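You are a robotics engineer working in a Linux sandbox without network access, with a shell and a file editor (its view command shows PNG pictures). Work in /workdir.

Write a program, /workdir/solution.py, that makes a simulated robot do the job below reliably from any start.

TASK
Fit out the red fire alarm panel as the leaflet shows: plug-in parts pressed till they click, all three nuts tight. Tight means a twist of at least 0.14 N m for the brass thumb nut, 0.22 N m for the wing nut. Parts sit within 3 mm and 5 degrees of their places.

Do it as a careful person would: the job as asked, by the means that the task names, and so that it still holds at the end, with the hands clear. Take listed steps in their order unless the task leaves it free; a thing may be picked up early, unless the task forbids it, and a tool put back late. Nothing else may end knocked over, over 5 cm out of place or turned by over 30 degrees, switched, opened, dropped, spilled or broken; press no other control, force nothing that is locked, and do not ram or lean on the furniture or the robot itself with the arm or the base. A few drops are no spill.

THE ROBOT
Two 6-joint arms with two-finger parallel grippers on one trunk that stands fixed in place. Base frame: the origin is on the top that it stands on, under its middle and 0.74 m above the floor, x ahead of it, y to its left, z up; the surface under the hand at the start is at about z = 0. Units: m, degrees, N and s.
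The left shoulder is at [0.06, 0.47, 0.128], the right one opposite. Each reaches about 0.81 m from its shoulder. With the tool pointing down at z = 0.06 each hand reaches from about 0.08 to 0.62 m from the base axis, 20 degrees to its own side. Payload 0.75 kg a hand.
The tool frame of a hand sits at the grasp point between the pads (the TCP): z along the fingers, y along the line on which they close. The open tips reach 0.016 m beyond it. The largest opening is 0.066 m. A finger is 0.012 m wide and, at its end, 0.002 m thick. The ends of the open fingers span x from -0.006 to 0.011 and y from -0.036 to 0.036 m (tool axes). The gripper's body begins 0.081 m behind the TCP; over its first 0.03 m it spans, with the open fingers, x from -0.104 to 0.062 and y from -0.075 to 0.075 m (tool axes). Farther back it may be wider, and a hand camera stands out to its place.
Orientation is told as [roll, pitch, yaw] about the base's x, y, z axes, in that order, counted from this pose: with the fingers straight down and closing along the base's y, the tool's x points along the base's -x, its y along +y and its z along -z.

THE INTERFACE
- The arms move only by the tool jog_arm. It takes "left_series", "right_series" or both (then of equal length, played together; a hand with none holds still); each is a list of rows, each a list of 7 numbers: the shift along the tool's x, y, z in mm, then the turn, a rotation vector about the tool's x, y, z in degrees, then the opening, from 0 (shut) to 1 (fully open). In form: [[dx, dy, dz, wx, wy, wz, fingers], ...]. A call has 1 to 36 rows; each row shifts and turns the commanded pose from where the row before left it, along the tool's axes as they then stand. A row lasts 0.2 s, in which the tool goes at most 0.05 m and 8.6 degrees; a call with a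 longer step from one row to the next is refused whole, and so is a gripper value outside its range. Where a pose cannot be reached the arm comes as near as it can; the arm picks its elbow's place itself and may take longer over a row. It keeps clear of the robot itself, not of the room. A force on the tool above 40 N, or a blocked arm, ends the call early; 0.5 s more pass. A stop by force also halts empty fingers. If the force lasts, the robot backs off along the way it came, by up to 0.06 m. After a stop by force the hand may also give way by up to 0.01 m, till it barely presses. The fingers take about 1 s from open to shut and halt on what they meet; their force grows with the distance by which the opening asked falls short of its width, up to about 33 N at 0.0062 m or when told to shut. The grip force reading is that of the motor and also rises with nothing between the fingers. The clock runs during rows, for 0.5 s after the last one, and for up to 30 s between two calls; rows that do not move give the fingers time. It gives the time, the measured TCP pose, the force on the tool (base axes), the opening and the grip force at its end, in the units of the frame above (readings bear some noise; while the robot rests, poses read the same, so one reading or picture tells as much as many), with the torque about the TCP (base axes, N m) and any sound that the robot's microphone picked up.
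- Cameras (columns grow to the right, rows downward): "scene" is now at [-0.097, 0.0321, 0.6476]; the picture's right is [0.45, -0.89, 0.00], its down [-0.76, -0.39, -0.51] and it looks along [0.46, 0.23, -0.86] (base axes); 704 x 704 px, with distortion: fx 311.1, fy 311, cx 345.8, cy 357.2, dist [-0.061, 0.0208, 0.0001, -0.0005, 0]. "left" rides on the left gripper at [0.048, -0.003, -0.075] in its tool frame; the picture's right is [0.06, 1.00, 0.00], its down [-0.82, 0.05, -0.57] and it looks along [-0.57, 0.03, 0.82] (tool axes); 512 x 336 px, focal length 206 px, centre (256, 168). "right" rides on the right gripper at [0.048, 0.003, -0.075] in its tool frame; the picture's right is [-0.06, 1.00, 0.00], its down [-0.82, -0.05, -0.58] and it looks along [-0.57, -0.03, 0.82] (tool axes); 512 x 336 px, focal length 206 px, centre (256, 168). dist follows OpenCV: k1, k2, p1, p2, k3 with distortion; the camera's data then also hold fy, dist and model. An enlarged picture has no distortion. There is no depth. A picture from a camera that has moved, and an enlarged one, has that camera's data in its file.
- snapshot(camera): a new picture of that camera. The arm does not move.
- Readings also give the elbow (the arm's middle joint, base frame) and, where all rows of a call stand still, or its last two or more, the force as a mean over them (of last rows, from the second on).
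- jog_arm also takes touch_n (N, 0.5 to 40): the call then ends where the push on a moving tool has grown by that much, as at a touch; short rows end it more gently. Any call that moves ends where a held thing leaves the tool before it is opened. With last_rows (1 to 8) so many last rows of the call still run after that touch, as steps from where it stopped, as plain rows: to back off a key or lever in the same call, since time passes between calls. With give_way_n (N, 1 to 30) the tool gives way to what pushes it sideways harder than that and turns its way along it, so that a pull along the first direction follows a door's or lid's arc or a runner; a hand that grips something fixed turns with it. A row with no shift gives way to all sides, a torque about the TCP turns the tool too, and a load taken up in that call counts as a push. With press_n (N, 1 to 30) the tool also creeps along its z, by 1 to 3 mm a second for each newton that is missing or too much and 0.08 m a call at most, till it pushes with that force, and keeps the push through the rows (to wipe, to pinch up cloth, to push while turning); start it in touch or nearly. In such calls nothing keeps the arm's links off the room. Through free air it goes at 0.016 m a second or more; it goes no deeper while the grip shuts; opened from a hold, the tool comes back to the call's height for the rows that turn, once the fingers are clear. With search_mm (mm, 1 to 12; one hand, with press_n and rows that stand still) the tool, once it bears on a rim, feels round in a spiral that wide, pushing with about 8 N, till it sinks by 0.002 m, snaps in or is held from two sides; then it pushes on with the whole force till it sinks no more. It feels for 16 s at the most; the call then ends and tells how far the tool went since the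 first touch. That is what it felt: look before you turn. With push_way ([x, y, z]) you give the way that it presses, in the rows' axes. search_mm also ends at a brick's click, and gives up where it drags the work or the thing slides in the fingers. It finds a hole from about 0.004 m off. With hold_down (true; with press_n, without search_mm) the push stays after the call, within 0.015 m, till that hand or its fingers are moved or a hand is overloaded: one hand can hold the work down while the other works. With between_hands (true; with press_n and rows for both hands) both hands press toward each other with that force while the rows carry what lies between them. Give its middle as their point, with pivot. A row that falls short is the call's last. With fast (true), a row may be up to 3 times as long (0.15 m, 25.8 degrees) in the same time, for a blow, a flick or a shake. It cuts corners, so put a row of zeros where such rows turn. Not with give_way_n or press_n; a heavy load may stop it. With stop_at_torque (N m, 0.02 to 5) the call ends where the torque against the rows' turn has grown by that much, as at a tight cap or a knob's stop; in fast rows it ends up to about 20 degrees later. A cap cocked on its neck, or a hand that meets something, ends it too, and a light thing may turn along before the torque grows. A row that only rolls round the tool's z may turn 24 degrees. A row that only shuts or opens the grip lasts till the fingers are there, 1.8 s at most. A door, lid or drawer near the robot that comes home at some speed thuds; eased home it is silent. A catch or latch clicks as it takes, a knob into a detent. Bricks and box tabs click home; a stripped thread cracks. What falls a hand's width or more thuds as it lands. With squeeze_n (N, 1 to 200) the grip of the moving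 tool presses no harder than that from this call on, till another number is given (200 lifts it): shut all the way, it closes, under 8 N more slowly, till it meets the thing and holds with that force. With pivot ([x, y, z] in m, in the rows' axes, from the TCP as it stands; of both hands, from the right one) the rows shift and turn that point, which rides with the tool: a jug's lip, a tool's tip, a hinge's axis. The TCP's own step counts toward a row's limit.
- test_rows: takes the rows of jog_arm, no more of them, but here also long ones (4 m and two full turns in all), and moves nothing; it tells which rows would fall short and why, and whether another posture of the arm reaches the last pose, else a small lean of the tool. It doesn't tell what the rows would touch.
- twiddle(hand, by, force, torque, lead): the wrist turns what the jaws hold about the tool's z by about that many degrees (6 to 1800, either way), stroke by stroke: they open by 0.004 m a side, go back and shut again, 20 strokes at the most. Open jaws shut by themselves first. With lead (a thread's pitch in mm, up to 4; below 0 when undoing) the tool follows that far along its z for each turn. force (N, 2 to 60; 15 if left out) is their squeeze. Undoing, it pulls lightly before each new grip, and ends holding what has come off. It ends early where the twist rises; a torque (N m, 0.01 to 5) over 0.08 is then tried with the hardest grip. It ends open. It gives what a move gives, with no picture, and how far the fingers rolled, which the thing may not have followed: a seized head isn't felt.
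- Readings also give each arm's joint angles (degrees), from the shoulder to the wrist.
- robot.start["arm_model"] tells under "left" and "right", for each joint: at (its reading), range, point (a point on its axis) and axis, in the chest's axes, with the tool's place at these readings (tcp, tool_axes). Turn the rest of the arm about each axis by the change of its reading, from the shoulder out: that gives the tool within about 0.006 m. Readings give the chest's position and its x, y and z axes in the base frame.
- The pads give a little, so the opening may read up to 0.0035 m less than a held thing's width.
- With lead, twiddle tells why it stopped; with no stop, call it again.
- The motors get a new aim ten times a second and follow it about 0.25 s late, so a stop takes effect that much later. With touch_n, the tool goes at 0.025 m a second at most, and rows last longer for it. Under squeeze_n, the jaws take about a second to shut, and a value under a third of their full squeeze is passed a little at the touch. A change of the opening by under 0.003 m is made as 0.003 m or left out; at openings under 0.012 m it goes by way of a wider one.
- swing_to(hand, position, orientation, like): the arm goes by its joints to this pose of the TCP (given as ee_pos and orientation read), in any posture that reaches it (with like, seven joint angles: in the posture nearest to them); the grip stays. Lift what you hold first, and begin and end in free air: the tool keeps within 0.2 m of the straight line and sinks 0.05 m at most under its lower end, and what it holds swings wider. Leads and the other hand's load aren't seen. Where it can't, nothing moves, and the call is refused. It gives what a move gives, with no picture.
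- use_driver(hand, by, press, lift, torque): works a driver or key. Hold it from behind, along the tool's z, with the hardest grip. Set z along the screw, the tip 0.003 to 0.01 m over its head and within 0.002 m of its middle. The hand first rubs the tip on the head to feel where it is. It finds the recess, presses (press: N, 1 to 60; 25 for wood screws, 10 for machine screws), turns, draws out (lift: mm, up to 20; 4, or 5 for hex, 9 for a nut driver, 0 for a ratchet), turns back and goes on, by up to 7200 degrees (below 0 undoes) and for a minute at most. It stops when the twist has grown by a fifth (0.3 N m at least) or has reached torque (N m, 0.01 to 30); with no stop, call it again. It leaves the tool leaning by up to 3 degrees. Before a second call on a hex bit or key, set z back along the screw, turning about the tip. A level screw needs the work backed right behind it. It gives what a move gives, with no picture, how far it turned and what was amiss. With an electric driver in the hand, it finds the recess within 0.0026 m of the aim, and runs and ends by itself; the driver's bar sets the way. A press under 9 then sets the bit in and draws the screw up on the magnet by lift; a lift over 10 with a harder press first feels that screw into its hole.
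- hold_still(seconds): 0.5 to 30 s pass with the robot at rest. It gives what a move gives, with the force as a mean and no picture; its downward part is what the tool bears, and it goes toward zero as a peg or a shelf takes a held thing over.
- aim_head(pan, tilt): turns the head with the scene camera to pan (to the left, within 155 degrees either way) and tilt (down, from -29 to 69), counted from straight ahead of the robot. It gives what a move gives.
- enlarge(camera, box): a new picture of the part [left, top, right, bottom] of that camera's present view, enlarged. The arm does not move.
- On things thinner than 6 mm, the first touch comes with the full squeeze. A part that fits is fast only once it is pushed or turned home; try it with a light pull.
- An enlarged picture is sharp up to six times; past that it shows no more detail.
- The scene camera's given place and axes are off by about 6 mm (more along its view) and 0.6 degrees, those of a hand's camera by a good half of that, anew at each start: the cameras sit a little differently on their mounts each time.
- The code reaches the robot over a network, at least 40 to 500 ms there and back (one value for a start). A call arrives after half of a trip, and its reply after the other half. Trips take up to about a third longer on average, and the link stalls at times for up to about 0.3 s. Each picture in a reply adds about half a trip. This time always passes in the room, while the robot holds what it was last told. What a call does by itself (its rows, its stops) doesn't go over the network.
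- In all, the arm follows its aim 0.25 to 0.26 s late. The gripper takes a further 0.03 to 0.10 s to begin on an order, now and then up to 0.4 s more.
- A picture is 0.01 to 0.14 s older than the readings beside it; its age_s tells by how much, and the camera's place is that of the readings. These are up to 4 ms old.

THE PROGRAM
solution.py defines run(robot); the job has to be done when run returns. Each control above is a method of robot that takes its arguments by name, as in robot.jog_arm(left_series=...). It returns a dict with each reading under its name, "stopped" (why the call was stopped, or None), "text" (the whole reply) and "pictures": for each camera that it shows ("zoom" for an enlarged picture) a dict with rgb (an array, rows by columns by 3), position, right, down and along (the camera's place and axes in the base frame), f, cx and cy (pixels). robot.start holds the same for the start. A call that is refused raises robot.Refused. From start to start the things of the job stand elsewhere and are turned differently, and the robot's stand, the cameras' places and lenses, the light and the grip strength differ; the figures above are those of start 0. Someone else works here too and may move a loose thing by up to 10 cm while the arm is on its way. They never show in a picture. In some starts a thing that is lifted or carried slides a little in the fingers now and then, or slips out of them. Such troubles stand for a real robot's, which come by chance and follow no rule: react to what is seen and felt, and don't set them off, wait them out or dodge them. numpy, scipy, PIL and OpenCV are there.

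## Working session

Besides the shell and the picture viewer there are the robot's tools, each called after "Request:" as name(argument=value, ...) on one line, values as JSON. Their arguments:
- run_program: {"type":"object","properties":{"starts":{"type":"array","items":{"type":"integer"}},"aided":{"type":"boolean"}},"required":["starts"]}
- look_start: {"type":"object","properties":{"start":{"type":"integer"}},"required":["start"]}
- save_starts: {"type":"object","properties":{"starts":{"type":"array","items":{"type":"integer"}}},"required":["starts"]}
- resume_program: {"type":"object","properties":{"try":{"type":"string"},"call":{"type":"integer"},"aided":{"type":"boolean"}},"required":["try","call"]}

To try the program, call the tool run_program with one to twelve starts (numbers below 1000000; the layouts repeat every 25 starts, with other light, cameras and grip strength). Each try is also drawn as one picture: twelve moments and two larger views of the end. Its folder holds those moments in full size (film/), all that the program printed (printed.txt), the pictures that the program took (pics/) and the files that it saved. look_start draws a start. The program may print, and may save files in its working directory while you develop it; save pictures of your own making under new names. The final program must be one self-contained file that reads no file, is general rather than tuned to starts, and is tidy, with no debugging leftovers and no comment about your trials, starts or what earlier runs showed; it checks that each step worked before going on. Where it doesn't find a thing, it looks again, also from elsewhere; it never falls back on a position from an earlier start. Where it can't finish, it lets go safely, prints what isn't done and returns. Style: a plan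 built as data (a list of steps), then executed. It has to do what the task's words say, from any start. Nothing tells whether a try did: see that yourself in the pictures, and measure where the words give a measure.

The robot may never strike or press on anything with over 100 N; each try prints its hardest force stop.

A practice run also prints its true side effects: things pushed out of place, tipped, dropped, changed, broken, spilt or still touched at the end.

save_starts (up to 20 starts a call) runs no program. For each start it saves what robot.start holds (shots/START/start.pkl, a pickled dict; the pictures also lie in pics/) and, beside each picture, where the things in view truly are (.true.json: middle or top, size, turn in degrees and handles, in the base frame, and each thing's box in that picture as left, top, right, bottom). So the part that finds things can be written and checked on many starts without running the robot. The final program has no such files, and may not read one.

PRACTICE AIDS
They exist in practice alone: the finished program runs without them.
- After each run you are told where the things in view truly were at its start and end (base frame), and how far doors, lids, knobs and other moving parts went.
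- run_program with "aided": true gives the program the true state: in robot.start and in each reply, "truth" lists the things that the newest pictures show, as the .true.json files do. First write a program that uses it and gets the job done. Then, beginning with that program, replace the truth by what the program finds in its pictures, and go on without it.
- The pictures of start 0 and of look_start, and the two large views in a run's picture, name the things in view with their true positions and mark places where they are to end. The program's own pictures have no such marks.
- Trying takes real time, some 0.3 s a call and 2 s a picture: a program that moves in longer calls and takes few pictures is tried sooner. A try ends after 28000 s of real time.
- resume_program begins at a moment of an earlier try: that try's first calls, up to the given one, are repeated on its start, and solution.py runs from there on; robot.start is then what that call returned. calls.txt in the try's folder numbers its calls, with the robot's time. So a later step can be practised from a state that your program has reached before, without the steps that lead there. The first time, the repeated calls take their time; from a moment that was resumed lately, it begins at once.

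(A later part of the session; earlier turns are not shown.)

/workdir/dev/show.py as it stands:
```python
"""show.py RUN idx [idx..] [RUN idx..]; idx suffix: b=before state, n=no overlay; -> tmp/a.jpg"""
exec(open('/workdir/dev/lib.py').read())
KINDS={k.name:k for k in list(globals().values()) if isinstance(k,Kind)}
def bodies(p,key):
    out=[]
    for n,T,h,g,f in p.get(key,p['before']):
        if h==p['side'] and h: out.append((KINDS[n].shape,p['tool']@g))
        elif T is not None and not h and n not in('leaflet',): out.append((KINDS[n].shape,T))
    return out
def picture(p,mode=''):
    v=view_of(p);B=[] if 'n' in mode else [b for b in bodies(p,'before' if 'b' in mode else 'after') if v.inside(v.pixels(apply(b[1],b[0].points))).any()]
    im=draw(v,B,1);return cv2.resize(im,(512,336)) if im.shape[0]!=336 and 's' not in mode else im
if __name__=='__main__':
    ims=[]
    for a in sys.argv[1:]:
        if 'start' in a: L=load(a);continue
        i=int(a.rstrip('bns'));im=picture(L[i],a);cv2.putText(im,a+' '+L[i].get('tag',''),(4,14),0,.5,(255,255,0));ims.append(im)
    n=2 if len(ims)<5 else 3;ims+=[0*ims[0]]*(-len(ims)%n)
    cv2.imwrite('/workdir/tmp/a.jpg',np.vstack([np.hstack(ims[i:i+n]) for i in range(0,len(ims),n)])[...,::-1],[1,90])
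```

View /workdir/tmp/a.jpg

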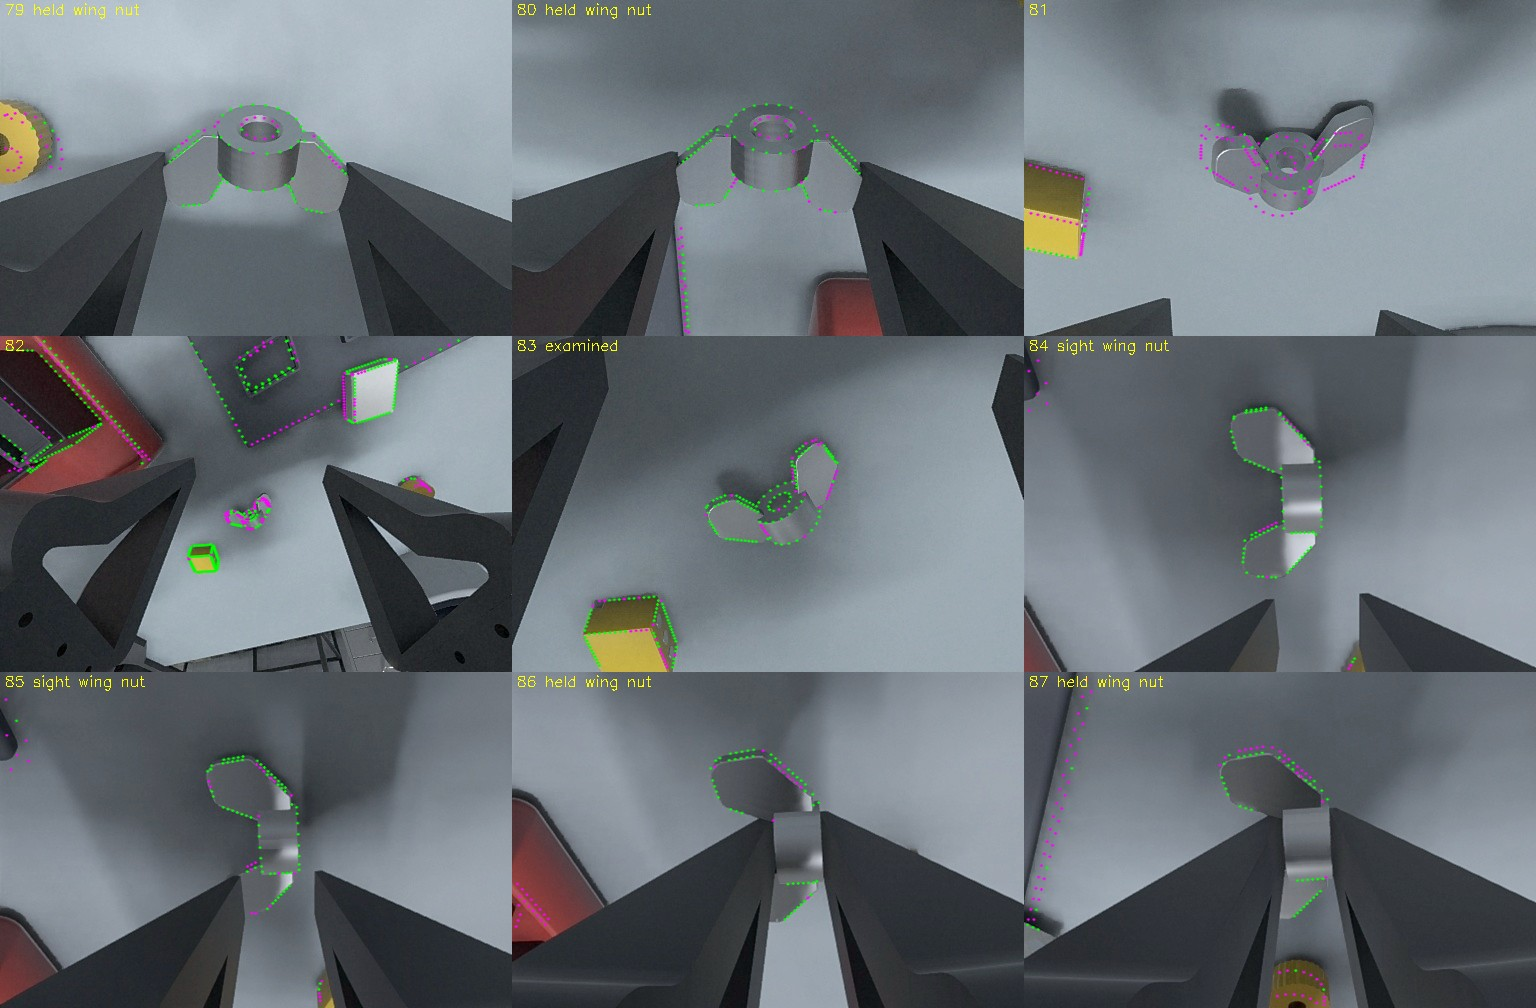

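```bash
cd /workdir && awk '/STEP 19/{f=1} f' runs/017_start0/trace.txt | cut -c1-150 | sed -n 126,170p | grep -v swing; python3 dev/show.py 017_start0 88 89 90 101 102 103 104 104n 103n
```

```text
   518s r n=3 d=[ -0.6   1.  -23.2] err=[-0.9 -0.1 -0.4 -0.  -0.  -0.1] F=[-0.4 -3.1  3.8]   
   519s r n=1 d=[ 0.3  0.5 -3.2] err=[-0.6  0.4  0.3  0.   0.  -0. ] F=[-0.1  1.5  5.1]   
   520s r n=1 d=[ 0.3  0.4 -2.4] err=[-0.3  0.8  1.1  0.1 -0.1 -0. ] F=[-0.7  3.2  6.9]   
   522s r n=1 d=[ 0.1  0.1 -0.1] err=[-0.2  0.9  3.4  0.2 -0.  -0. ] F=[-0.1  1.5 13. ]   
   523s r n=1 d=[ 0.1  0.2 -0.1] err=[-0.1  1.1  3.4  0.2 -0.1 -0. ] F=[-0.9  1.5 12.4]   
   524s r n=1 d=[0.2 0.2 0. ] err=[ 0.1  1.3  3.5  0.3 -0.1  0. ] F=[-1.2 -0.7 12. ]   
  let go [ 0.   0.   1.7  0.3 -0.1  0. ]
   525s r n=1 d=[0.2 0.2 0.4] err=[0.2 0.2 0.4 0.1 0.  0.1] F=[-0.5 -0.7 -0.3]   
   grip 15 -> 14.5 0.2 moved [ 0.4  0.   0.1 -0.  -0.  -0. ] 
   529s r n=5 d=[ 1.2 -0.2 39.2] err=[ 1.2 -0.2 -0.8 -0.  -0.1 -0.1] F=[-0.7 -0.4 -8.4]   
 route wing nut l seat  cost 3.1 w=35.5 cpu 40
   534s r n=17 d=[  84.8 -443.   239.6] err=[0.2 0.3 0.5 0.1 0.2 0.2] F=[ 9.8 -1.   7.1]   
 * pick
   541s l n=25 d=[ -69.2 -553.7 -240. ] err=[ 1.7 -0.1 -0.1 -0.1 -0.4  0. ] F=[-5.2 10.9  2.3]   
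TROUBLE the wing nut is not where it was #88 [0.05, 0.06, 0.07, 0.05]
 * recover
   545s l n=1 d=[0.  0.2 0. ] err=[ 0.   0.2  0.   0.   0.  -0. ] F=[-2.1  3.7 -1.9]   
   547s l n=5 d=[ 0.5  0.8 28.4] err=[ 0.5  0.8 -1.6  0.4 -0.2 -0. ] F=[-1.5  0.  -7.2]   
 route wing nut l seat  cost 2.8 w=35.5 cpu 40
 * examine
   550s l n=8 d=[ 29.   25.4 -31.5] err=[ 0.  -0.3  1.  -0.3 -0.2 -0.2] F=[ 0.3  1.  -7.2]   
TROUBLE the wing nut is not where it was #90 [0.11, 0.11, 0.11, 0.1]
 * recover
   555s l n=1 d=[ 0.6 -1.1  0.5] err=[ 0.6 -1.1  0.5 -0.3  0.   0. ] F=[  3.2 -13.    2. ]   
   557s l n=5 d=[ 0.8  0.5 29.5] err=[ 0.8  0.5 -0.5  0.  -0.2  0.1] F=[-1.   0.7 -7.3]   
 * survey
   562s l n=20 d=[ 39.8 526.4 212. ] err=[ 0.2 -1.7  0.3 -0.1 -0.2 -0.4] F=[8.3 0.  6.4]   
 survey #100 missing []
 route wing nut l station  cost 10.0 w=8.0 cpu 53
 * examine
   594s l n=7 d=[  46.2   52.  -225.7] err=[ 1.1  0.3  0.7  0.  -0.3 -0. ] F=[ 2.  -0.6  5.3]   
  sight #102 [0.17, 0.22, 0.23, 0.44, 0.44, 0.47, 0.47, 0.28, 0.28, 0.37] [-11.7   6.5   2.6  -5.2 141.   80.8] at [241.9 552.1   8.5] low -0.6
 route wing nut l seat  cost 3.0 w=35.5 cpu 54
 * pick
   601s l n=12 d=[-41.7  11.2 -13.9] err=[ 0.5  0.9  0.8  0.3 -0.4 -0.1] F=[ 8.4  7.5 -2.4]   
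  sight #103 [0.33, 0.5, 0.49, 0.28] [ 5.6 -1.5  0.  -2.5  1.   0.2] at [247.5 550.6   8.6] low -0.8
   605s l n=3 d=[  5.7  -1.6 -21.8] err=[ 0.1  0.4  0.4  0.3 -0.1  0. ] F=[-8.2 -5.1  2.1]   
TROUBLE the wing nut is not where it was #104 [0.37, 0.38, 0.38, 0.25]
 * recover
```

View /workdir/tmp/a.jpg

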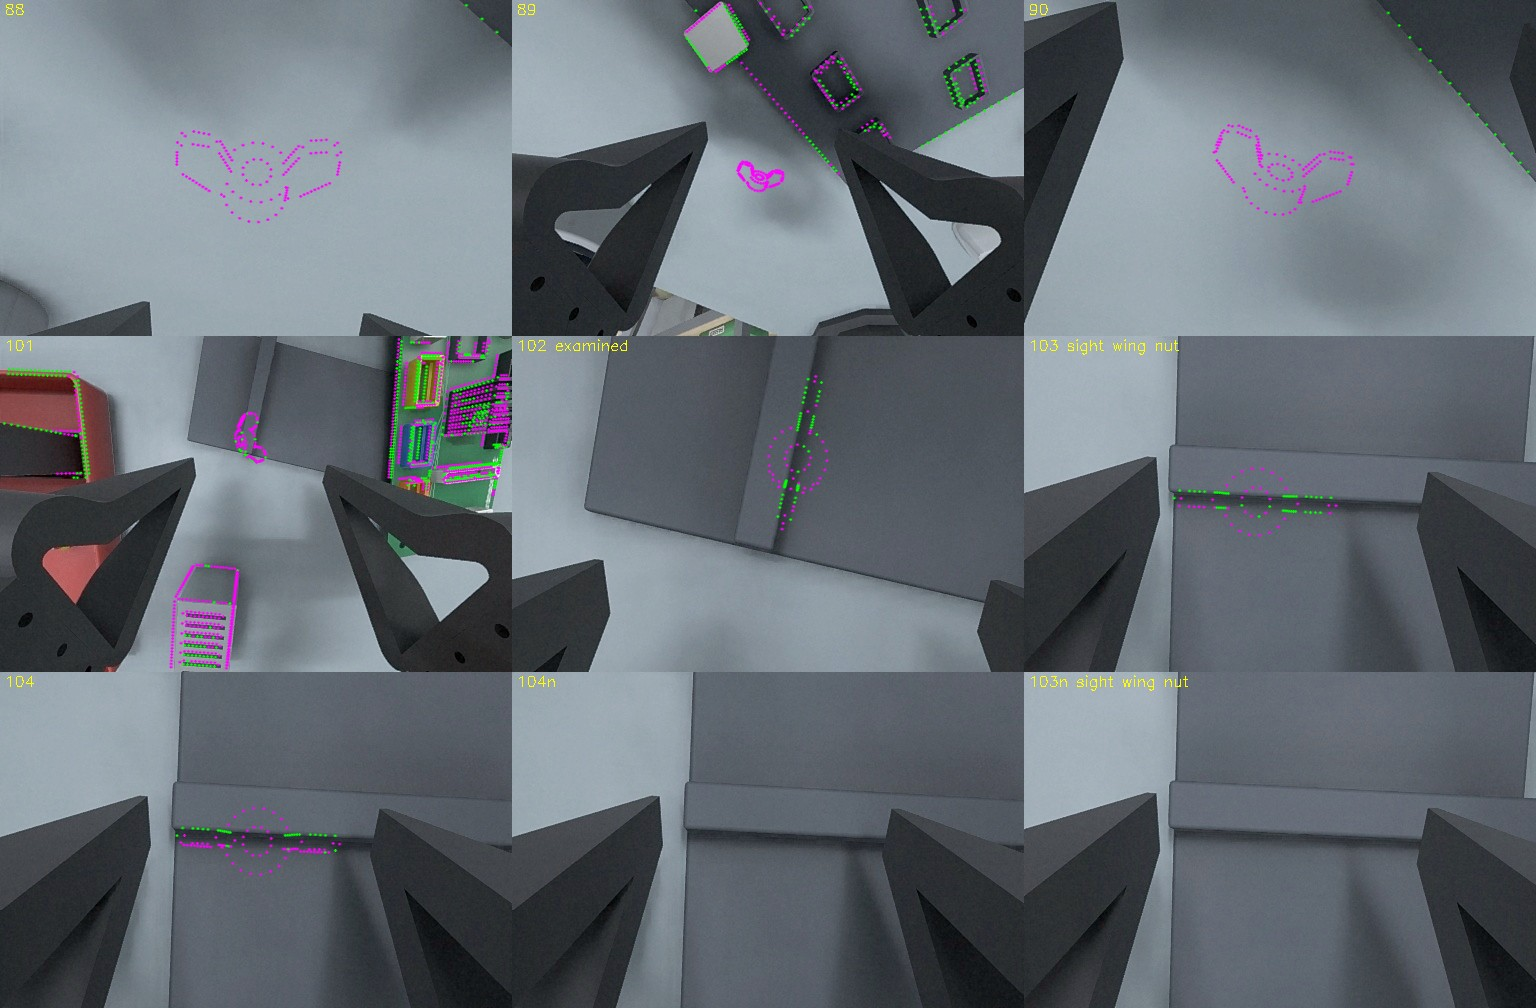

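```bash
cd /workdir && ls runs/017_start0 runs/017_start0/film; python3 -c "
import cv2
im=cv2.imread('runs/017_start0/film.png');print(im.shape)
"
```

```text
runs/017_start0:
calls.txt
film
film.png
joints.pkl
log.pkl
pics
printed.txt
solution.py
trace.txt

runs/017_start0/film:
00_0s.png
01_23s.png
02_52s.png
03_89s.png
04_119s.png
05_167s.png
06_209s.png
07_289s.png
08_368s.png
09_511s.png
10_572s.png
11_615s.png
(1000, 1280, 3)
```

View /workdir/runs/017_start0/film.png

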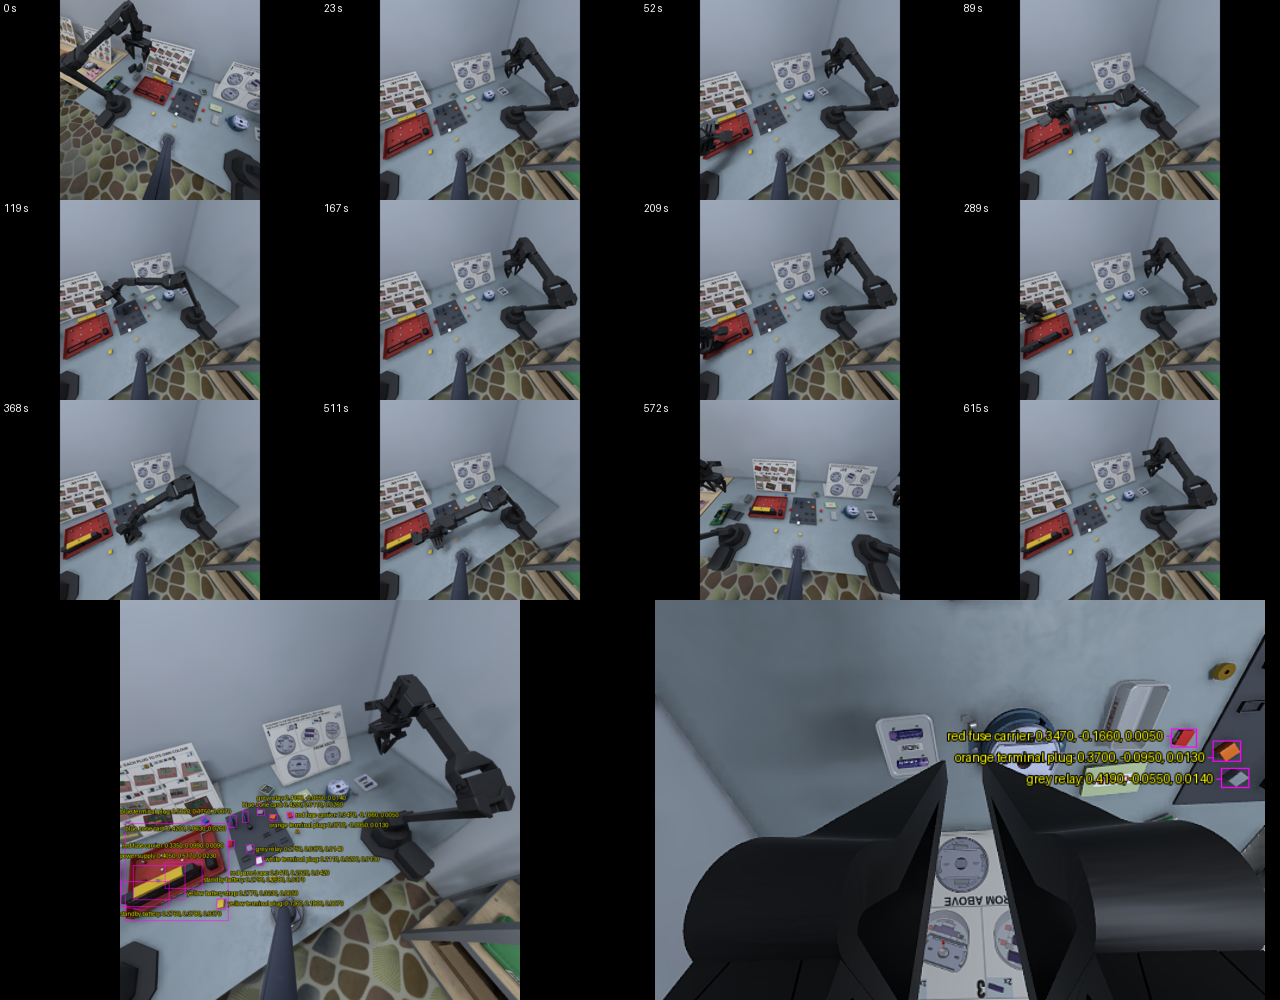

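```bash
cd /workdir && awk '/STEP 19/{f=1} f' runs/017_start4/trace.txt | cut -c1-170 | grep -v "swing\| n=" | head -120
```

```text
STEP 19 wing nut 0.0384s
 route wing nut r seat  cost 3.2 w=35.5 cpu 35
 * examine
  sight #89 [0.64, 0.63, 0.63, 0.61] [-0.8  3.8  0.1  1.5  1.3  0.3] at [ 511.1 -424.8    7.6] low 0.1
 route wing nut r seat  cost 2.9 w=35.5 cpu 35
 * pick
  sight #90 [0.62, 0.62, 0.62, 0.6] [-0.5 -0.7 -0.1  0.  -0.  -0. ] at [ 510.6 -425.5    7.5] low -0.0
  sight #91 [0.59, 0.59, 0.59, 0.56] [ 0.   0.  -0.2  0.1 -0.1  0. ] at [ 510.7 -425.5    7.2] low -0.3
   grip 0 -> 34.7 32.3 moved [-0.8 -0.3 -1.5  0.3 -0.1 -0.5] 
  held #92 [0.7] [ 0.6 -0.2 -0.1  0.4 -1.   0.7] o=34.7
 route wing nut r seat  cost 2.2 w=35.5 cpu 35
 * insert
  held #93 [0.77] [ 0.  -0.  -0.   0.   0.5 -0.1] o=34.7
  panel #93 [(0.67, 211), (0.49, 125)] [ 5.4 -0.   0.  -0.1 -0.2  0.4]
  held #94 [0.67] [-0.   0.   0.  -0.1 -0.2  0. ] o=34.7
TROUBLE the panel is not where it was #94 [0.19, 0.21, 0.2]
 * recover
   grip 0 -> 34.7 31.9 moved [-0.1 -0.1 -0.5 -0.1  0.   0.1] 
 * survey
 * find_panel
 survey #104 missing ['relay']
 route wing nut r seat  cost 2.1 w=35.5 cpu 43
 * insert
  held #105 [0.79] [-0.3  0.   0.3 -0.2  0.5 -0. ] o=34.7
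  panel #105 [(0.33, 20), (0.44, 22), (0.4, 21), (0.56, 46)] [40.4 -8.8 -0.3 -0.   0.   0.2]
  held #106 [0.79] [ 0.2  0.  -0.3  0.1  0.  -0. ] o=34.7
TROUBLE the panel is not where it was #106 [0.0]
 * recover
   grip 0 -> 34.7 32.2 moved [-0.1  0.   0.2 -0.   0.   0.1] 
 * survey
 * find_panel
 survey #116 missing []
 route wing nut r seat  cost 1.8 w=35.5 cpu 48
 * insert
   !! stopped in row 22 (right hand): the held thing left the tool; the commanded pose is now the measured one [] [322.5 -48.1  75.8] [ 58.5  35.6  66.   -1.9  84.6 -67.2
TROUBLE the right arm was stopped: stopped in row 22 (right hand): the held thing left the tool; the commanded pose is now the measured one #116 [0.5, 0.6, 0.57, 0.3]
 * recover
   grip 0 -> 14.9 32.5 moved [ 0.2 -2.1 -0.6 -0.1  0.  -0.1] 
 * note_fall
   grip 42 -> 40.9 0.0 moved [ 6.8 -0.5  3.5  0.8 -1.2 -0.2] 
 route wing nut l seat  cost inf w=35.5 cpu 48
 * examine
  sight #118 [0.16, 0.17, 0.18, 0.34, 0.34, 0.34, 0.34, 0.39, 0.39, 0.39] [-10.5  17.1   1.6 -94.4  52.8 -98.8] at [312.4 -35.1  15.9] low 6.8
 route wing nut r seat  cost 1.4 w=35.5 cpu 49
 * pick
TROUBLE the wing nut is not where it was #119 [0.06, 0.13, 0.11, 0.11]
 * recover
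 route wing nut r seat  cost 1.3 w=35.5 cpu 49
 * examine
TROUBLE the wing nut is not where it was #121 [0.34, 0.34, 0.34, 0.34]
 * recover
FAILED 19
```

```bash
cd /workdir && python3 dev/show.py 017_start4 89 91 92 93 94 105 106 117 119; awk '/STEP 19/{f=1} f' runs/017_start6/trace.txt | cut -c1-170 | grep -v "swing\| n=" | head -70
```

```text
STEP 19 wing nut 0.0387s
 route wing nut l seat  cost inf w=35.5 cpu 38
 * examine
TROUBLE the wing nut is not where it was #95 [0.23, 0.33, 0.24, 0.24]
 * recover
 * survey
 survey #105 missing []
 route wing nut r station  cost 7.9 w=35.5 cpu 45
 * examine
  sight #107 [0.54, 0.54, 0.54, 0.6, 0.56, 0.57, 0.32, 0.58, 0.25] [-3.9  3.5  4.1 -1.3 -1.3 -0. ] at [ 306.2 -416.7   11.7] low 3.9
 route wing nut r seat  cost 3.0 w=35.5 cpu 46
 * pick
  sight #108 [0.66, 0.66, 0.66] [ 0.1 -0.7  2.1  1.3  2.4  1.4] at [ 306.3 -417.5   13.9] low 6.1
  sight #109 [0.61] [-0.   0.  -0.4  0.3  0.6  0.3] at [ 306.2 -417.4   13.5] low 5.6
   grip 0 -> 34.7 30.7 moved [-0.3 -0.  -0.7 -0.   0.1  0. ] 
  held #110 [0.69] [ 0.1 -0.  -0.2  1.2 -0.1 -0.1] o=34.7
 route wing nut r seat  cost 1.3 w=35.5 cpu 46
 * insert
  held #111 [0.67] [-0.   0.1  0.2 -1.2 -0.6 -0.3] o=34.7
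  panel #111 [(0.63, 398), (0.65, 151)] [ 0.6  0.6 -3.4  0.1  0.   0.1]
  held #112 [0.65] [ 0.1 -0.  -0.2  0.3  0.5 -0.1] o=34.7
  panel #112 [(0.64, 231), (0.27, 293)] [-0.8  1.2 -5.4 -0.1  0.  -0. ]
   !! stopped in row 2 (right hand): it sank and bears again, or is held from two sides; the commanded pose is now the measured one [] [281.6  14.   98.2] [ 80.2  31.1  8
   felt [ 0.5  0.1 -2.6 -0.1  0.2  1.6] ('stopped in row 2 (right hand): it sank and bears again, or is held from two sides; the commanded pose is now the measured one', 
  held #113 [0.63] [-1.2  0.1 -2.9 -0.1 -0.2  0.6] o=34.7
TROUBLE the wing nut did not enter its seat #113 [0.63]
 * recover
   grip 0 -> 34.7 31.5 moved [-0.   0.  -0.1 -0.  -0.1  0.1] 
 route wing nut r station  cost 4.8 w=35.5 cpu 48
 * set_down
  held #114 [0.68] [ 0.2 -0.  -0.1  0.2 -0.8  0.2] o=34.7
  let go [ 0.   0.  -0.5  0.2  0.  -0.4]
   grip 42 -> 42.7 0.0 moved [ 0.3 -0.5 -0.1 -0.1 -0.1  0. ] 
 route wing nut l seat  cost 1.0 w=35.5 cpu 48
 * examine
  sight #116 [0.77, 0.77, 0.77, 0.72] [-2.7  0.1  1.4  0.1 -0.3  0.3] at [ 97.6 141.4  10.6] low 1.4
 route wing nut l seat  cost 0.9 w=35.5 cpu 48
 * pick
  sight #117 [0.72, 0.72, 0.72, 0.7] [ 1.1  0.5 -1.3 -0.1  0.3 -0.3] at [ 98.7 141.9   9.2] low 0.1
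  sight #118 [0.68, 0.67] [-0.1 -0.   0.  -0.   0.  -0.1] at [ 98.6 141.9   9.3] low 0.1
   grip 0 -> 34.7 31.0 moved [-0.   0.1 -0.3 -0.   0.  -0. ] 
  held #119 [0.66] [ 0.7  0.  -1.  -0.2 -0.5  0. ] o=34.7
 route wing nut l seat  cost 1.3 w=35.5 cpu 49
 * insert
  held #120 [0.33, 0.15, 0.11, 0.08, 0.1, 0.15] [-0.8 -0.1 -0.5 -1.8  1.4  1.6] o=34.7
  panel #120 [(0.49, 33), (0.0, 0)] [ -2.7   5.5 -13.8   0.    0.2   0.3]
  held #121 [0.24, 0.23, 0.22, 0.14, 0.19, 0.22] [0. 0. 0. 0. 0. 0.] o=34.7
TROUBLE the panel is not where it was #121 [0.0]
 * recover
   grip 0 -> 34.7 30.7 moved [-0.1 -0.4  0.8 -0.1 -0.   0.1] 
 * survey
 * find_panel
 survey #131 missing []
 route wing nut l seat  cost 4.2 w=35.5 cpu 54
 * insert
   !! stopped in row 21 (left hand): the force on the tool passed its limit at 52 N (the readings are from after the stop); the commanded pose is now the measured one [] 
TROUBLE the left arm was stopped: stopped in row 21 (left hand): the force on the tool passed its limit at 52 N (the readings are from after the stop); the commanded pose
 * recover
   grip 0 -> 34.7 31.0 moved [ 0.7  1.  -0.8 -0.2  0.1  1. ] 
 route wing nut l seat  cost 4.2 w=35.5 cpu 55
 * insert
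   !! stopped in row 5 (left hand): the force on the tool passed its limit at 46 N (the readings are from after the stop); the commanded pose is now the measured one [] [
TROUBLE the left arm was stopped: stopped in row 5 (left hand): the force on the tool passed its limit at 46 N (the readings are from after the stop); the commanded pose 
 * recover
   grip 0 -> 10.9 30.9 moved [-0.  -0.   0.1 -0.2  0.2  0.3] 
 * note_fall
   grip 42 -> 38.7 0.0 moved [-1.9  7.3  4.4  1.2  0.1  1.9] 
FAILED 19
```

View /workdir/tmp/a.jpg

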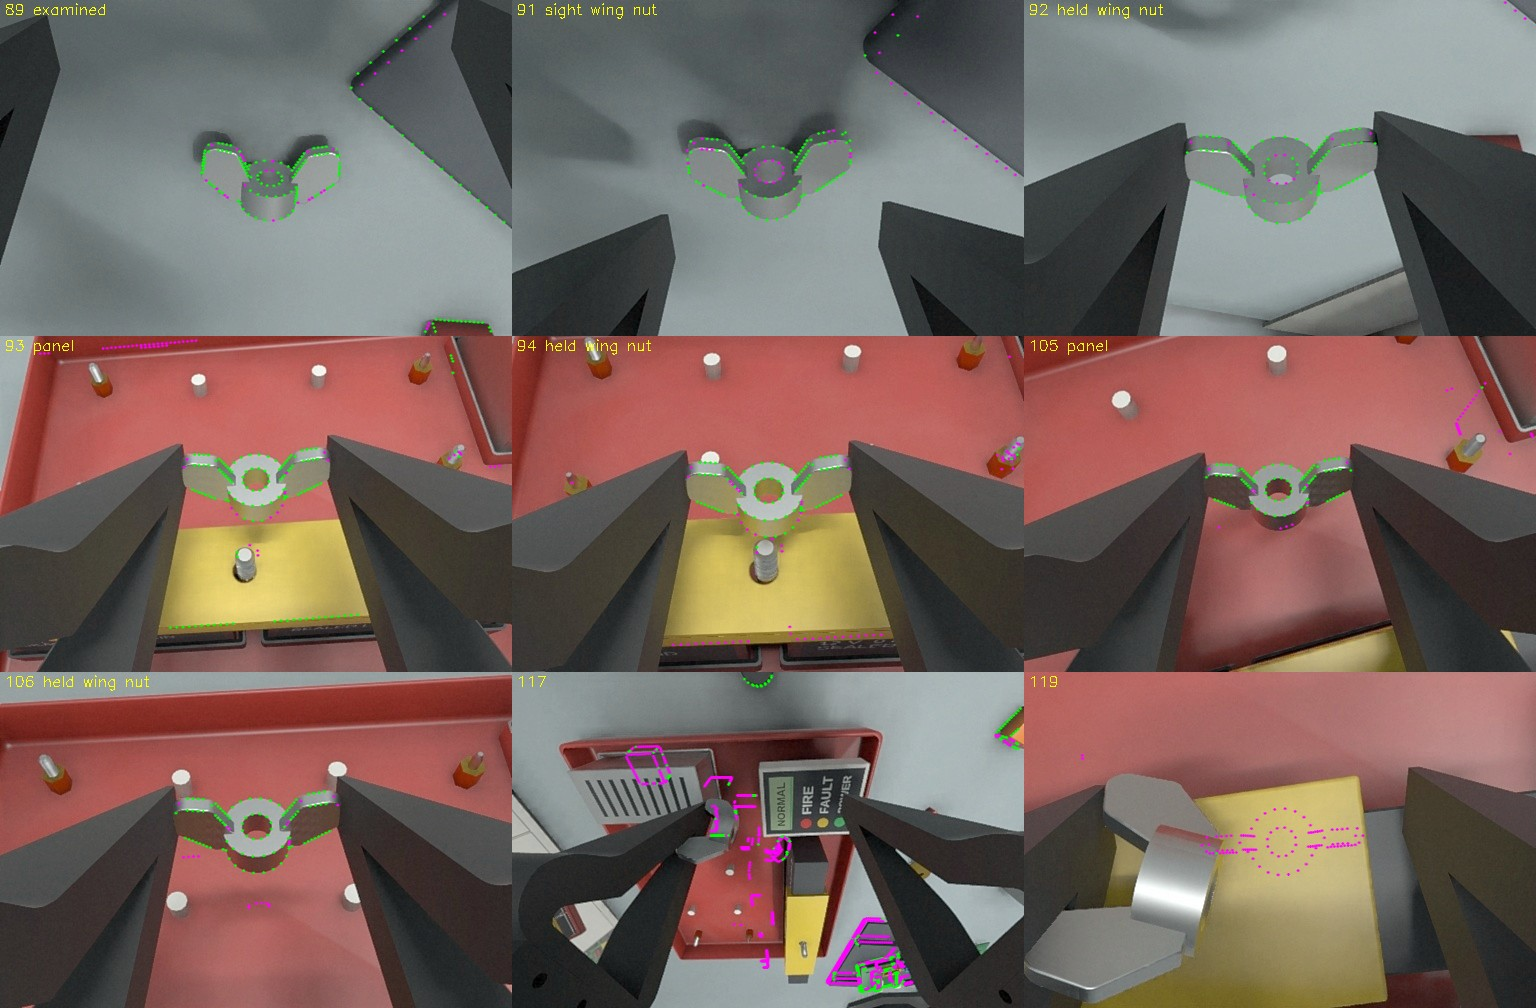

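```bash
cd /workdir && awk '/STEP 1 /{f=1} /FAILED 2/{f=0} f' runs/017_start5/trace.txt | cut -c1-150 | grep -v "swing\| n=" | awk '/roll 1.5/{n++; printf "%s ", $4; next} {print}' | cut -c1-330 | head -150
```

```text
STEP 1 thumb nut 0.0193s
 route thumb nut r station  cost 6.7 w=20 cpu 32
 * examine
  sight #52 [0.68, 0.68, 0.67, 0.63] [-2.3 -0.3  1.1 -1.5  3.6  0.8] at [ 225.1 -406.1   12.8] low 5.3
 route thumb nut r station  cost 6.5 w=20 cpu 40
 * pick
  sight #53 [0.62, 0.62, 0.62, 0.55] [ 0.1  0.   1.2 -0.  -0.3  0. ] at [ 225.2 -406.1   14. ] low 6.6
  sight #54 [0.57, 0.57, 0.57, 0.53] [ 0.3  0.1 -1.3  0.6 -4.  -0.2] at [ 225.5 -406.    12.6] low 5.6
   grip 0 -> 17.7 33.3 moved [-0.  -0.1 -0.4 -0.  -0.   0.1] 
  held #55 [0.76] [ 1.1 -0.  -0.7 -0.1 -0.4 -0. ] o=17.7
 route thumb nut r station  cost 4.5 w=20 cpu 41
 * set_down
  held #56 [0.61] [-0.1 -0.  -0.1  0.  -0.   0. ] o=17.7
  let go [ 0.   0.   0.5  0.2  0.1 -0.1]
   grip 27 -> 27.5 0.1 moved [-0.  -0.1  0.1  0.  -0.   0. ] 
 route thumb nut l seat  cost 1.1 w=20 cpu 47
 * pick
  sight #57 [0.69, 0.69, 0.68, 0.57] [ 0.3 -0.5 -1.4  0.3 -0.4  1.5] at [160.4  -0.5   5.6] low -1.4
  sight #58 [0.62, 0.59] [-0.4  0.   1.2 -0.3  0.4  0.6] at [160.1  -0.5   6.8] low -0.2
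   grip 0 -> 17.7 32.7 moved [-0.2 -0.5 -0.3 -0.2 -0.   0. ] 
  held #59 [0.57] [-0.4 -0.1  0.7  0.  -0.4 -0. ] o=17.7
 route thumb nut l seat  cost 0.3 w=20 cpu 48
 * insert
  held #60 [0.7] [-0.2  0.   0.2 -0.  -0.2  0. ] o=17.7
  panel #60 [(0.74, 228), (0.43, 26)] [ 0.9  0.8  0.4 -0.   0.  -0.2]
  held #61 [0.7] [ 0.4  0.1 -0.8 -0.2 -0.  -0. ] o=17.7
  panel #61 [(0.69, 372), (0.41, 27)] [-0.6 -1.   0.1 -0.1  0.1  0.1]
  held #62 [0.72] [-0.1 -0.   0.4  0.   0.   0. ] o=17.7
  entered h 4.2 tilt 1
  let go [ 0.6 -0.5  0.   0.3 -0.2  0.1]
   grip 27 -> 27.5 0.1 moved [ 0.2 -0.3  0.2 -0.1 -0.1 -0. ] 
 * tighten
  panel #63 [(0.74, 321), (0.71, 14)] [ 0.3 -0.7 -0.2 -0.  -0.   0. ]
  seated #63 [0.73] [ 0.1 -0.3  4.4] 3.3 lean [0.1]
   roll -3.2 q6=-152.8 tw=-0.07 lag=-0.2 o=27.5 d=[-0.3  0.2  0.2] 
   grip 0 -> 17.7 33.4 moved [ 0.6  0.2 -1.   0.3 -0.2  0. ] 
   roll 318.1 q6=164.0 tw=0.07 lag=0.6 o=17.3 d=[-0.5 -0.9 -0.8] 
   grip 27 -> 27.5 0.1 moved [ 0.1 -0.1  0.1  0.   0.   0.3] 
  panel #64 [(0.7, 323), (0.0, 0)] [-0.4  0.3 -0.1 -0.   0.   0.2]
  seated #64 [0.8] [ 0.5 -0.5  3.4] 0.9 lean [0.1]
   roll -315.5 q6=-151.1 tw=-0.00 lag=-0.5 o=27.5 d=[-0.9 -0.5  0.4] 
   grip 0 -> 17.3 32.6 moved [-0.5 -0.4  0.1 -0.   0.1  0.1] 
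   roll 316.4 q6=163.7 tw=0.03 lag=0.6 o=17.3 d=[-0.6 -0.4 -0.9] 
   grip 27 -> 27.5 0.0 moved [0. 0. 0. 0. 0. 0.] 
  panel #65 [(0.7, 319), (0.0, 0)] [-0.2 -0.1 -0.2 -0.1  0.  -0. ]
  seated #65 [0.79] [ 0.5 -0.5  2.6] 0.1 lean [0.1]
   roll -315.1 q6=-150.9 tw=0.05 lag=-0.8 o=27.5 d=[-0.9  0.   0.7] 
   grip 0 -> 17.3 33.3 moved [-0.1  0.1  0.  -0.   0.1 -0. ] 
   roll 316.2 q6=163.8 tw=0.08 lag=0.8 o=17.3 d=[-0.2  0.1 -0.8] 
   grip 27 -> 27.5 0.1 moved [ 0.4  0.6 -0.2  0.   0.   0.1] 
  panel #66 [(0.71, 317), (0.0, 0)] [ 0.   0.1  0.1 -0.   0.  -0. ]
  seated #66 [0.77] [ 0.4 -0.4  1.9] 0.7 lean [0.2]
   roll -315.9 q6=-151.4 tw=0.05 lag=-0.8 o=27.5 d=[-0.2  0.1  0.2] 
   grip 0 -> 17.3 32.6 moved [-0.4 -0.4  0.2 -0.   0.1  0.6] 
   roll 316.7 q6=163.7 tw=0.05 lag=0.7 o=17.3 d=[-0.6 -0.4 -0.7] 
   grip 27 -> 27.5 0.1 moved [ 0.   0.1 -0.1  0.   0.   0.1] 
  panel #67 [(0.71, 308), (0.0, 0)] [-0.  -0.1  0.1 -0.   0.   0. ]
  seated #67 [0.78] [ 0.5 -0.5  1.3] 1.5 lean [0.1]
   roll -316.5 q6=-152.3 tw=0.01 lag=-0.7 o=27.5 d=[0.4 0.3 0.1] 
   grip 0 -> 17.3 33.0 moved [-0.  -0.   0.   0.   0.   0.5] 
   roll 180.0 q6=26.4 tw=0.08 lag=0.6 o=17.3 d=[ 0.3 -1.1 -0.8] 
   roll 138.2 q6=165.0 tw=0.01 lag=0.2 o=17.3 d=[-0.8  1.  -0.2] 
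   grip 27 -> 27.5 0.0 moved [ 0.7  0.7 -0.3  0.  -0.   0.1] 
  panel #68 [(0.7, 313), (0.0, 0)] [-0.2  0.2 -0.1 -0.   0.   0.1]
  seated #68 [0.77] [ 0.5 -0.5  0.6] 1.2 lean [0.2]
   roll -316.0 q6=-150.4 tw=0.04 lag=-0.8 o=27.5 d=[-0.1  0.9  0.3] 
   grip 0 -> 17.3 33.0 moved [ 0.  -0.1  1.2 -0.3 -0.3  0.2] 
   roll 180.0 q6=28.4 tw=0.04 lag=0.4 o=17.3 d=[-1.1 -0.7 -0.8] 
   roll 136.3 q6=164.6 tw=0.11 lag=0.5 o=17.3 d=[-1.1  1.1 -0.4] 
   grip 27 -> 27.5 0.0 moved [ 0.6 -0.3  0.1 -0.1 -0.2  0. ] 
  panel #69 [(0.7, 309), (0.0, 0)] [-1.4  1.1 -0.  -0.   0.   0.2]
  seated #69 [0.73] [ 0.5 -0.4 -0. ] 1.9 lean [0.2]
   roll -316.9 q6=-152.2 tw=0.01 lag=-0.4 o=27.5 d=[ 0.9 -0.1  0.2] 
   grip 0 -> 17.3 33.1 moved [-0.3 -0.1 -0.1 -0.1 -0.   0. ] 
   roll 180.0 q6=26.7 tw=0.10 lag=0.6 o=17.3 d=[-0.3  0.1 -0.7] 
   !! stopped in row 25 (left hand): the torque grew by the amount asked; the commanded pose is now the measured one [] [421.3 110.8  39.5] [-45.   35
   roll 137.9 q6=145.1 tw=-0.12 lag=0.0 o=17.3 d=[-0.2 -0.  -0.3] 
tw=0.18 tw=0.29 tw=0.26 tw=0.33 tw=0.30    grip 27 -> 27.5 0.1 moved [-0.3  0.3 -0.   0.1  0.1  0.1] 
STEP 2 thumb nut 0.0467s
 route thumb nut r station  cost 7.4 w=20 cpu 55
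 * examine
  sight #71 [0.67, 0.67, 0.67, 0.67] [ 0.9 -1.1 -0.1 -0.1 -0.1  3.6] at [ 294.4 -190.8    9.9] low -0.0
 route thumb nut r station  cost 7.3 w=20 cpu 62
 * pick
  sight #72 [0.68, 0.68, 0.68, 0.67] [0.2 0.1 0.  0.  0.  0. ] at [ 294.6 -190.6    9.9] low -0.0
  sight #73 [0.58, 0.58, 0.58, 0.57] [-0.1  0.1  0.2  0.  -0.  -0.2] at [ 294.5 -190.5   10.1] low 0.1
   grip 0 -> 17.3 33.4 moved [ 0.   0.2 -1.2 -0.   0.  -0.3] 
  held #74 [0.46, 0.36, 0.36, 0.16, 0.35, 0.15] [ 0.3 -0.   0.1  0.1  0.2  0. ] o=17.3
 route thumb nut r station  cost 6.8 w=20 cpu 68
 * set_down
  held #75 [0.46, 0.36, 0.35, 0.35, 0.18, 0.19] [-0.2 -0.   0.5 -0.1  0.4  0.1] o=17.3
  let go [ 0.   0.  -1.1  0.3 -0.3  0.1]
   grip 27 -> 27.5 0.2 moved [0.  0.3 0.1 0.1 0.  0.1] 
 route thumb nut r seat  cost 3.8 w=20 cpu 69
 * pick
  sight #76 [0.8, 0.8, 0.79, 0.79] [ 0.6  0.4 -0.  -0.  -0.   0.4] at [ 181.1 -157.7    9.9] low -0.0
  sight #77 [0.77, 0.76] [ 0.   0.  -0.1 -0.  -0.  -0.1] at [ 181.1 -157.7    9.9] low -0.1
   grip 0 -> 17.7 32.8 moved [-0.1  0.1 -0.1  0.  -0.1 -0.1] 
  held #78 [0.77] [ 0.2 -0.   0.2 -0.   0.1  0. ] o=17.7
 route thumb nut r seat  cost 2.0 w=20 cpu 70
 * insert
  held #79 [0.81] [ 1.8 -0.1  1.4  0.   0.  -0. ] o=17.7
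  panel #79 [(0.66, 554), (0.55, 349)] [ 0.1  0.2 -2.   0.4 -0.4  0.2]
  held #80 [0.81] [-0.3  0.1  0.5 -0.1 -0.2  0.1] o=17.7
  panel #80 [(0.66, 915), (0.56, 645)] [-0.   0.1  0.1 -0.  -0.1  0. ]
  held #81 [0.8] [ 0.1  0.1 -0.1 -0.3  0.2  0.2] o=17.7
  entered h 5.2 tilt 45
  let go [ 0.6 -0.9  0.   0.   0.3  0.1]
   grip 27 -> 27.5 0.0 moved [ 0.1 -0.   0.1  0.  -0.1 -0.1] 
 * tighten
  panel #82 [(0.75, 225), (0.61, 116)] [ 0.5  1.1  1.4 -0.3  0.  -0.4]
  seated #82 [0.71] [ 0.4 -0.9  4. ] -0.2 lean [0.0]
   roll 0.0 q6=-157.1 tw=-0.00 lag=0.1 o=27.5 d=[0.1 0.1 0.4] 
   grip 0 -> 18.7 32.6 moved [ 0.5 -0.5 -0.2  0.  -0.  -0. ] 
   roll 321.9 q6=164.3 tw=-0.00 lag=0.4 o=17.3 d=[-0.2  0.7 -1.1] 
   grip 27 -> 27.5 0.1 moved [-0.2 -0.  -0.  -0.   0.  -0. ] 
  panel #83 [(0.66, 184), (0.64, 129)] [-0.5  0.  -0.6 -0.  -0.   0. ]
  seated #83 [0.7] [ 0.5 -0.8  4.2] -2.5 lean [0.1]
   roll -327.3 q6=-162.4 tw=-0.02 lag=-0.6 o=27.5 d=[0.5 0.3 0.3] 
   grip 0 -> 18.7 33.6 moved [ 0.2 -0.1  0.7 -0.1  0.1  0. ] 
   roll 327.9 q6=164.1 tw=0.02 lag=0.6 o=17.3 d=[-0.  -0.  -0.5] 
   grip 27 -> 27.5 0.2 moved [-0.2 -0.3  0.3 -0.   0.1  0.5] 
  panel #84 [(0.66, 98), (0.64, 105)] [ 0.1  2.5 -0.3  0.   0.  -0.1]
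  seated #84 [0.62] [ 0.8 -2.7  4.6] 3.2 lean [0.4]
   roll -317.7 q6=-152.7 tw=0.05 lag=-0.8 o=27.5 d=[ 0.5 -0.5 -0.2] 
   grip 0 -> 17.3 33.2 moved [ 0.4 -0.2  0.3  0.  -0.   0.3] 
   roll 318.6 q6=164.1 tw=0.03 lag=0.7 o=17.3 d=[-0.4  0.4 -0.6] 
   grip 27 -> 27.5 0.1 moved [0.1 0.2 0.1 0.1 0.1 0.2] 
  panel #85 [(0.57, 51), (0.0, 0)] [-0.9  4.9 -0.  -0.   0.   0.2]
TROUBLE the thumb nut is not in its seat #85 [0.17, 0.61, 0.29, 0.65]
 * recover
 route thumb nut r seat  cost 0.9 w=20 cpu 72
 * examine
  sight #87 [0.8, 0.79, 0.19, 0.59] [-0.6 -0.5 -1.1 -0.4 -0.4 -0.5] at [351.3 -77.   28.4] low 21.4
 route thumb nut r seat  cost 0.9 w=20 cpu 73
 * pick
  sight #88 [0.68, 0.69, 0.7, 0.49] [ 0.3 -0.1 -0.3 -0.1  0.5  1. ] at [351.5 -77.1  28.2] low 21.1
  sight #89 [0.61, 0.45] [-0.2 -0.   0.1 -0.5  0.1  1.5] at [351.4 -77.1  28.3] low 21.2
   grip 0 -> 18.7 33.1 moved [ 0.7  0.5 -0.3  0.2 -0.2 -0. ] 
  held #90 [0.68] [ 0.1  0.3  0.3 -1.6 -1.2 -0. ] o=19.0
 route thumb nut r seat  cost 0.2 w=20 cpu 74
 * insert
  held #91 [0.82] [ 0.6 -0.1  1.4  0.8  2.5 -0. ] o=18.7
TROUBLE the panel is not where it was #91 [0.21]
 * recover
   grip 0 -> 18.7 32.8 moved [ 0.   0.1 -0.  -0.   0.   0. ] 
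 * survey
   !! stopped in row 3 (right hand): the force on the tool passed its limit at 40 N (the readings are from after the stop); the commanded pose is now 
TROUBLE the right arm was stopped: stopped in row 3 (right hand): the force on the tool passed its limit at 40 N (the readings are from after the stop
 * recover
```

```bash
cd /workdir && python3 dev/show.py 017_start5 82 83 84 85 87 90 91 69 64; sed -n 75,130p src/c_models.py
```

```text
    hull = [span(0, 0, 300, 220, 0, 6), span(*TALL_STUD, 6, 6, 6, 84), span(113, -60, 27, 39.5, 6, 42),
            *(span(x, 0, 3, 220, 0, 30) for x in (-148.5, 148.5)), *(span(0, y, 300, 3, 0, 30) for y in (-108.5, 108.5)),
            span(-32, -62, 213, 32, 6, 16), span(118, 52, 46, 88, 6, 16)]
    for x, y in itertools.product((-55, 15), (13, 73)):
        solids += rod(x, y, 8.2, 6, 16.2, (STEEL, WHITE), corners=16, **TOP_RIM)
    for places, top, tip, taper in ((STUDS, 27.1, 3.3, 1), (PINS, 24.3, 2.4, 4)):
        for x, y in places:
            solids += rod(x, y, 11.2, 6, 16.2, ((90, 25, 10), BRASS), corners=6, start=30 * DEG, **TOP_RIM)
            solids += rod(x, y, 4.8, 16.2, top - taper, STEEL, corners=12, rims=(False, False))
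            solids += rod(x, y, 4.8, top - taper, top, (STEEL, WHITE), tip=tip, corners=12, **TOP_RIM)
            hull.append(span(x, y, 5, 5, 6, top))
    solids += rod(*TALL_STUD, 5.4, 6, 70, RED, corners=16, **UNLINED)
    solids += rod(*TALL_STUD, 6, 70, 83, STEEL, corners=16, rims=(False, False))
    solids += rod(*TALL_STUD, 6, 83, 84, (STEEL, WHITE), tip=4.2, corners=12, **TOP_RIM)
    for x in (-87, 23):
        solids += collar(x, -62, 102.9, 31.9, 6, 16, 2.8, (BLACK, SLATE))
    solids += collar(118, 52, 46.1, 88.1, 6, 15.9, 3.5, ((140, 65, 62), (170, 170, 170)), lead=1.7, sides=(1, 2))
    solids += box(113, -60, 27.2, 39.5, 6, 36.1, (BLACK, SLATE)) + collar(113, -60, 26.4, 38.8, 36.1, 42.1, 2, (BLACK, SLATE))
    return Kind("case", rim + solids, (-0.35, 0.81, 0.04, 0.3), hull, close=faint_rim + solids, spacing=2.5)


def board_kind():
    solids = box(0, 0, 210, 99.8, 0, 2, ((40, 100, 55), (70, 125, 85)), sides=False)
    hull = [span(0, 0, 210, 100, 0, 2), span(0, 0, 30, 20, 2, 28), span(60, -32, 27, 27, 2, 7)]
    for x, y in STUDS + PINS:
        solids += rod(x + 20, y - 43, 6.4, 1.9, 2.02, (50, 50, 50), corners=12, **TOP_RIM)
    sockets = [(x, 36, 28.8, 17.8, 10, 2.15, colour, 0.9) for x, colour in zip((-57, -19, 19, 57), (ORANGE, BLUE, YELLOW, WHITE))]
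    sockets += [(x, -8, 9.8, 49.8, 12, 2.7, WHITE, 1.45) for x in (-76, -42)]
    sockets += [(x, 2, 19.65, 24.65, 8, 2.1, ((45, 45, 47), (95, 95, 98)), 1) for x in (42, 74)]
    sockets += [(x, -36, 28.6, 14.6, 9, 2, (BLACK, SLATE), 1) for x in (-12, 24)]
    for x, y, length, width, top, wall, colour, lead in sockets:
        solids += collar(x, y, length, width, 2, top, wall, colour, lead)
        hull.append(span(x, y, length, width, 2, top))
    solids += ring(60, -32, 27, 2, 7.2, 2.2, WHITE, 1)
    for i in range(-3, 4):
        solids += box(i * 28 / 6, 0, 2, 20, 2, 28, ((15, 15, 15), (50, 50, 52)))
    solids += box(0, 0, 29.8, 19.8, 2, 5, (15, 15, 15), **UNLINED)
    return Kind("circuit board", solids, (-0.5, -0.42, 0.27, 0.4), hull, spacing=2.0,
                grips=((0, 30, ((0, 0, 14),)), (1, 20, ((0, 0, 14),))))


def mat_kind():
    solids, hull = box(0, 0, 216, 268, 0, 6, (75, 78, 82), 1), [span(0, 0, 216, 268, 0, 6)]
    pockets = [(x, -99, 28.4, 17, 11) for x in (-78, -26, 26, 78)] + [(x, -41, 28.4, 14, 11) for x in (26, 78)]
    for x, y, length, width, top in pockets + [(x, 75, 8.6, 49.7, 15.7) for x in (-78, -26)]:
        solids += collar(x, y, length, width, 6, top, 1.5, (BLACK, SLATE))
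        hull.append(span(x, y, length, width, 6, top))
    return Kind("mat", solids, (-0.44, -0.03, -0.05, 0.12), hull, spacing=4.0)


def rest_kind():
    sizes = ((0, 0, 220, 80, 0, 4), (-65, 0, 10, 79.6, 4, 14), (65, 0, 10, 79.6, 4, 14))
    return Kind("board rest", [box(*size, SLATE)[0] for size in sizes], (-0.55, -0.03, -0.04, 0.15),
                [span(*size) for size in sizes], 2, spacing=3.0)
```

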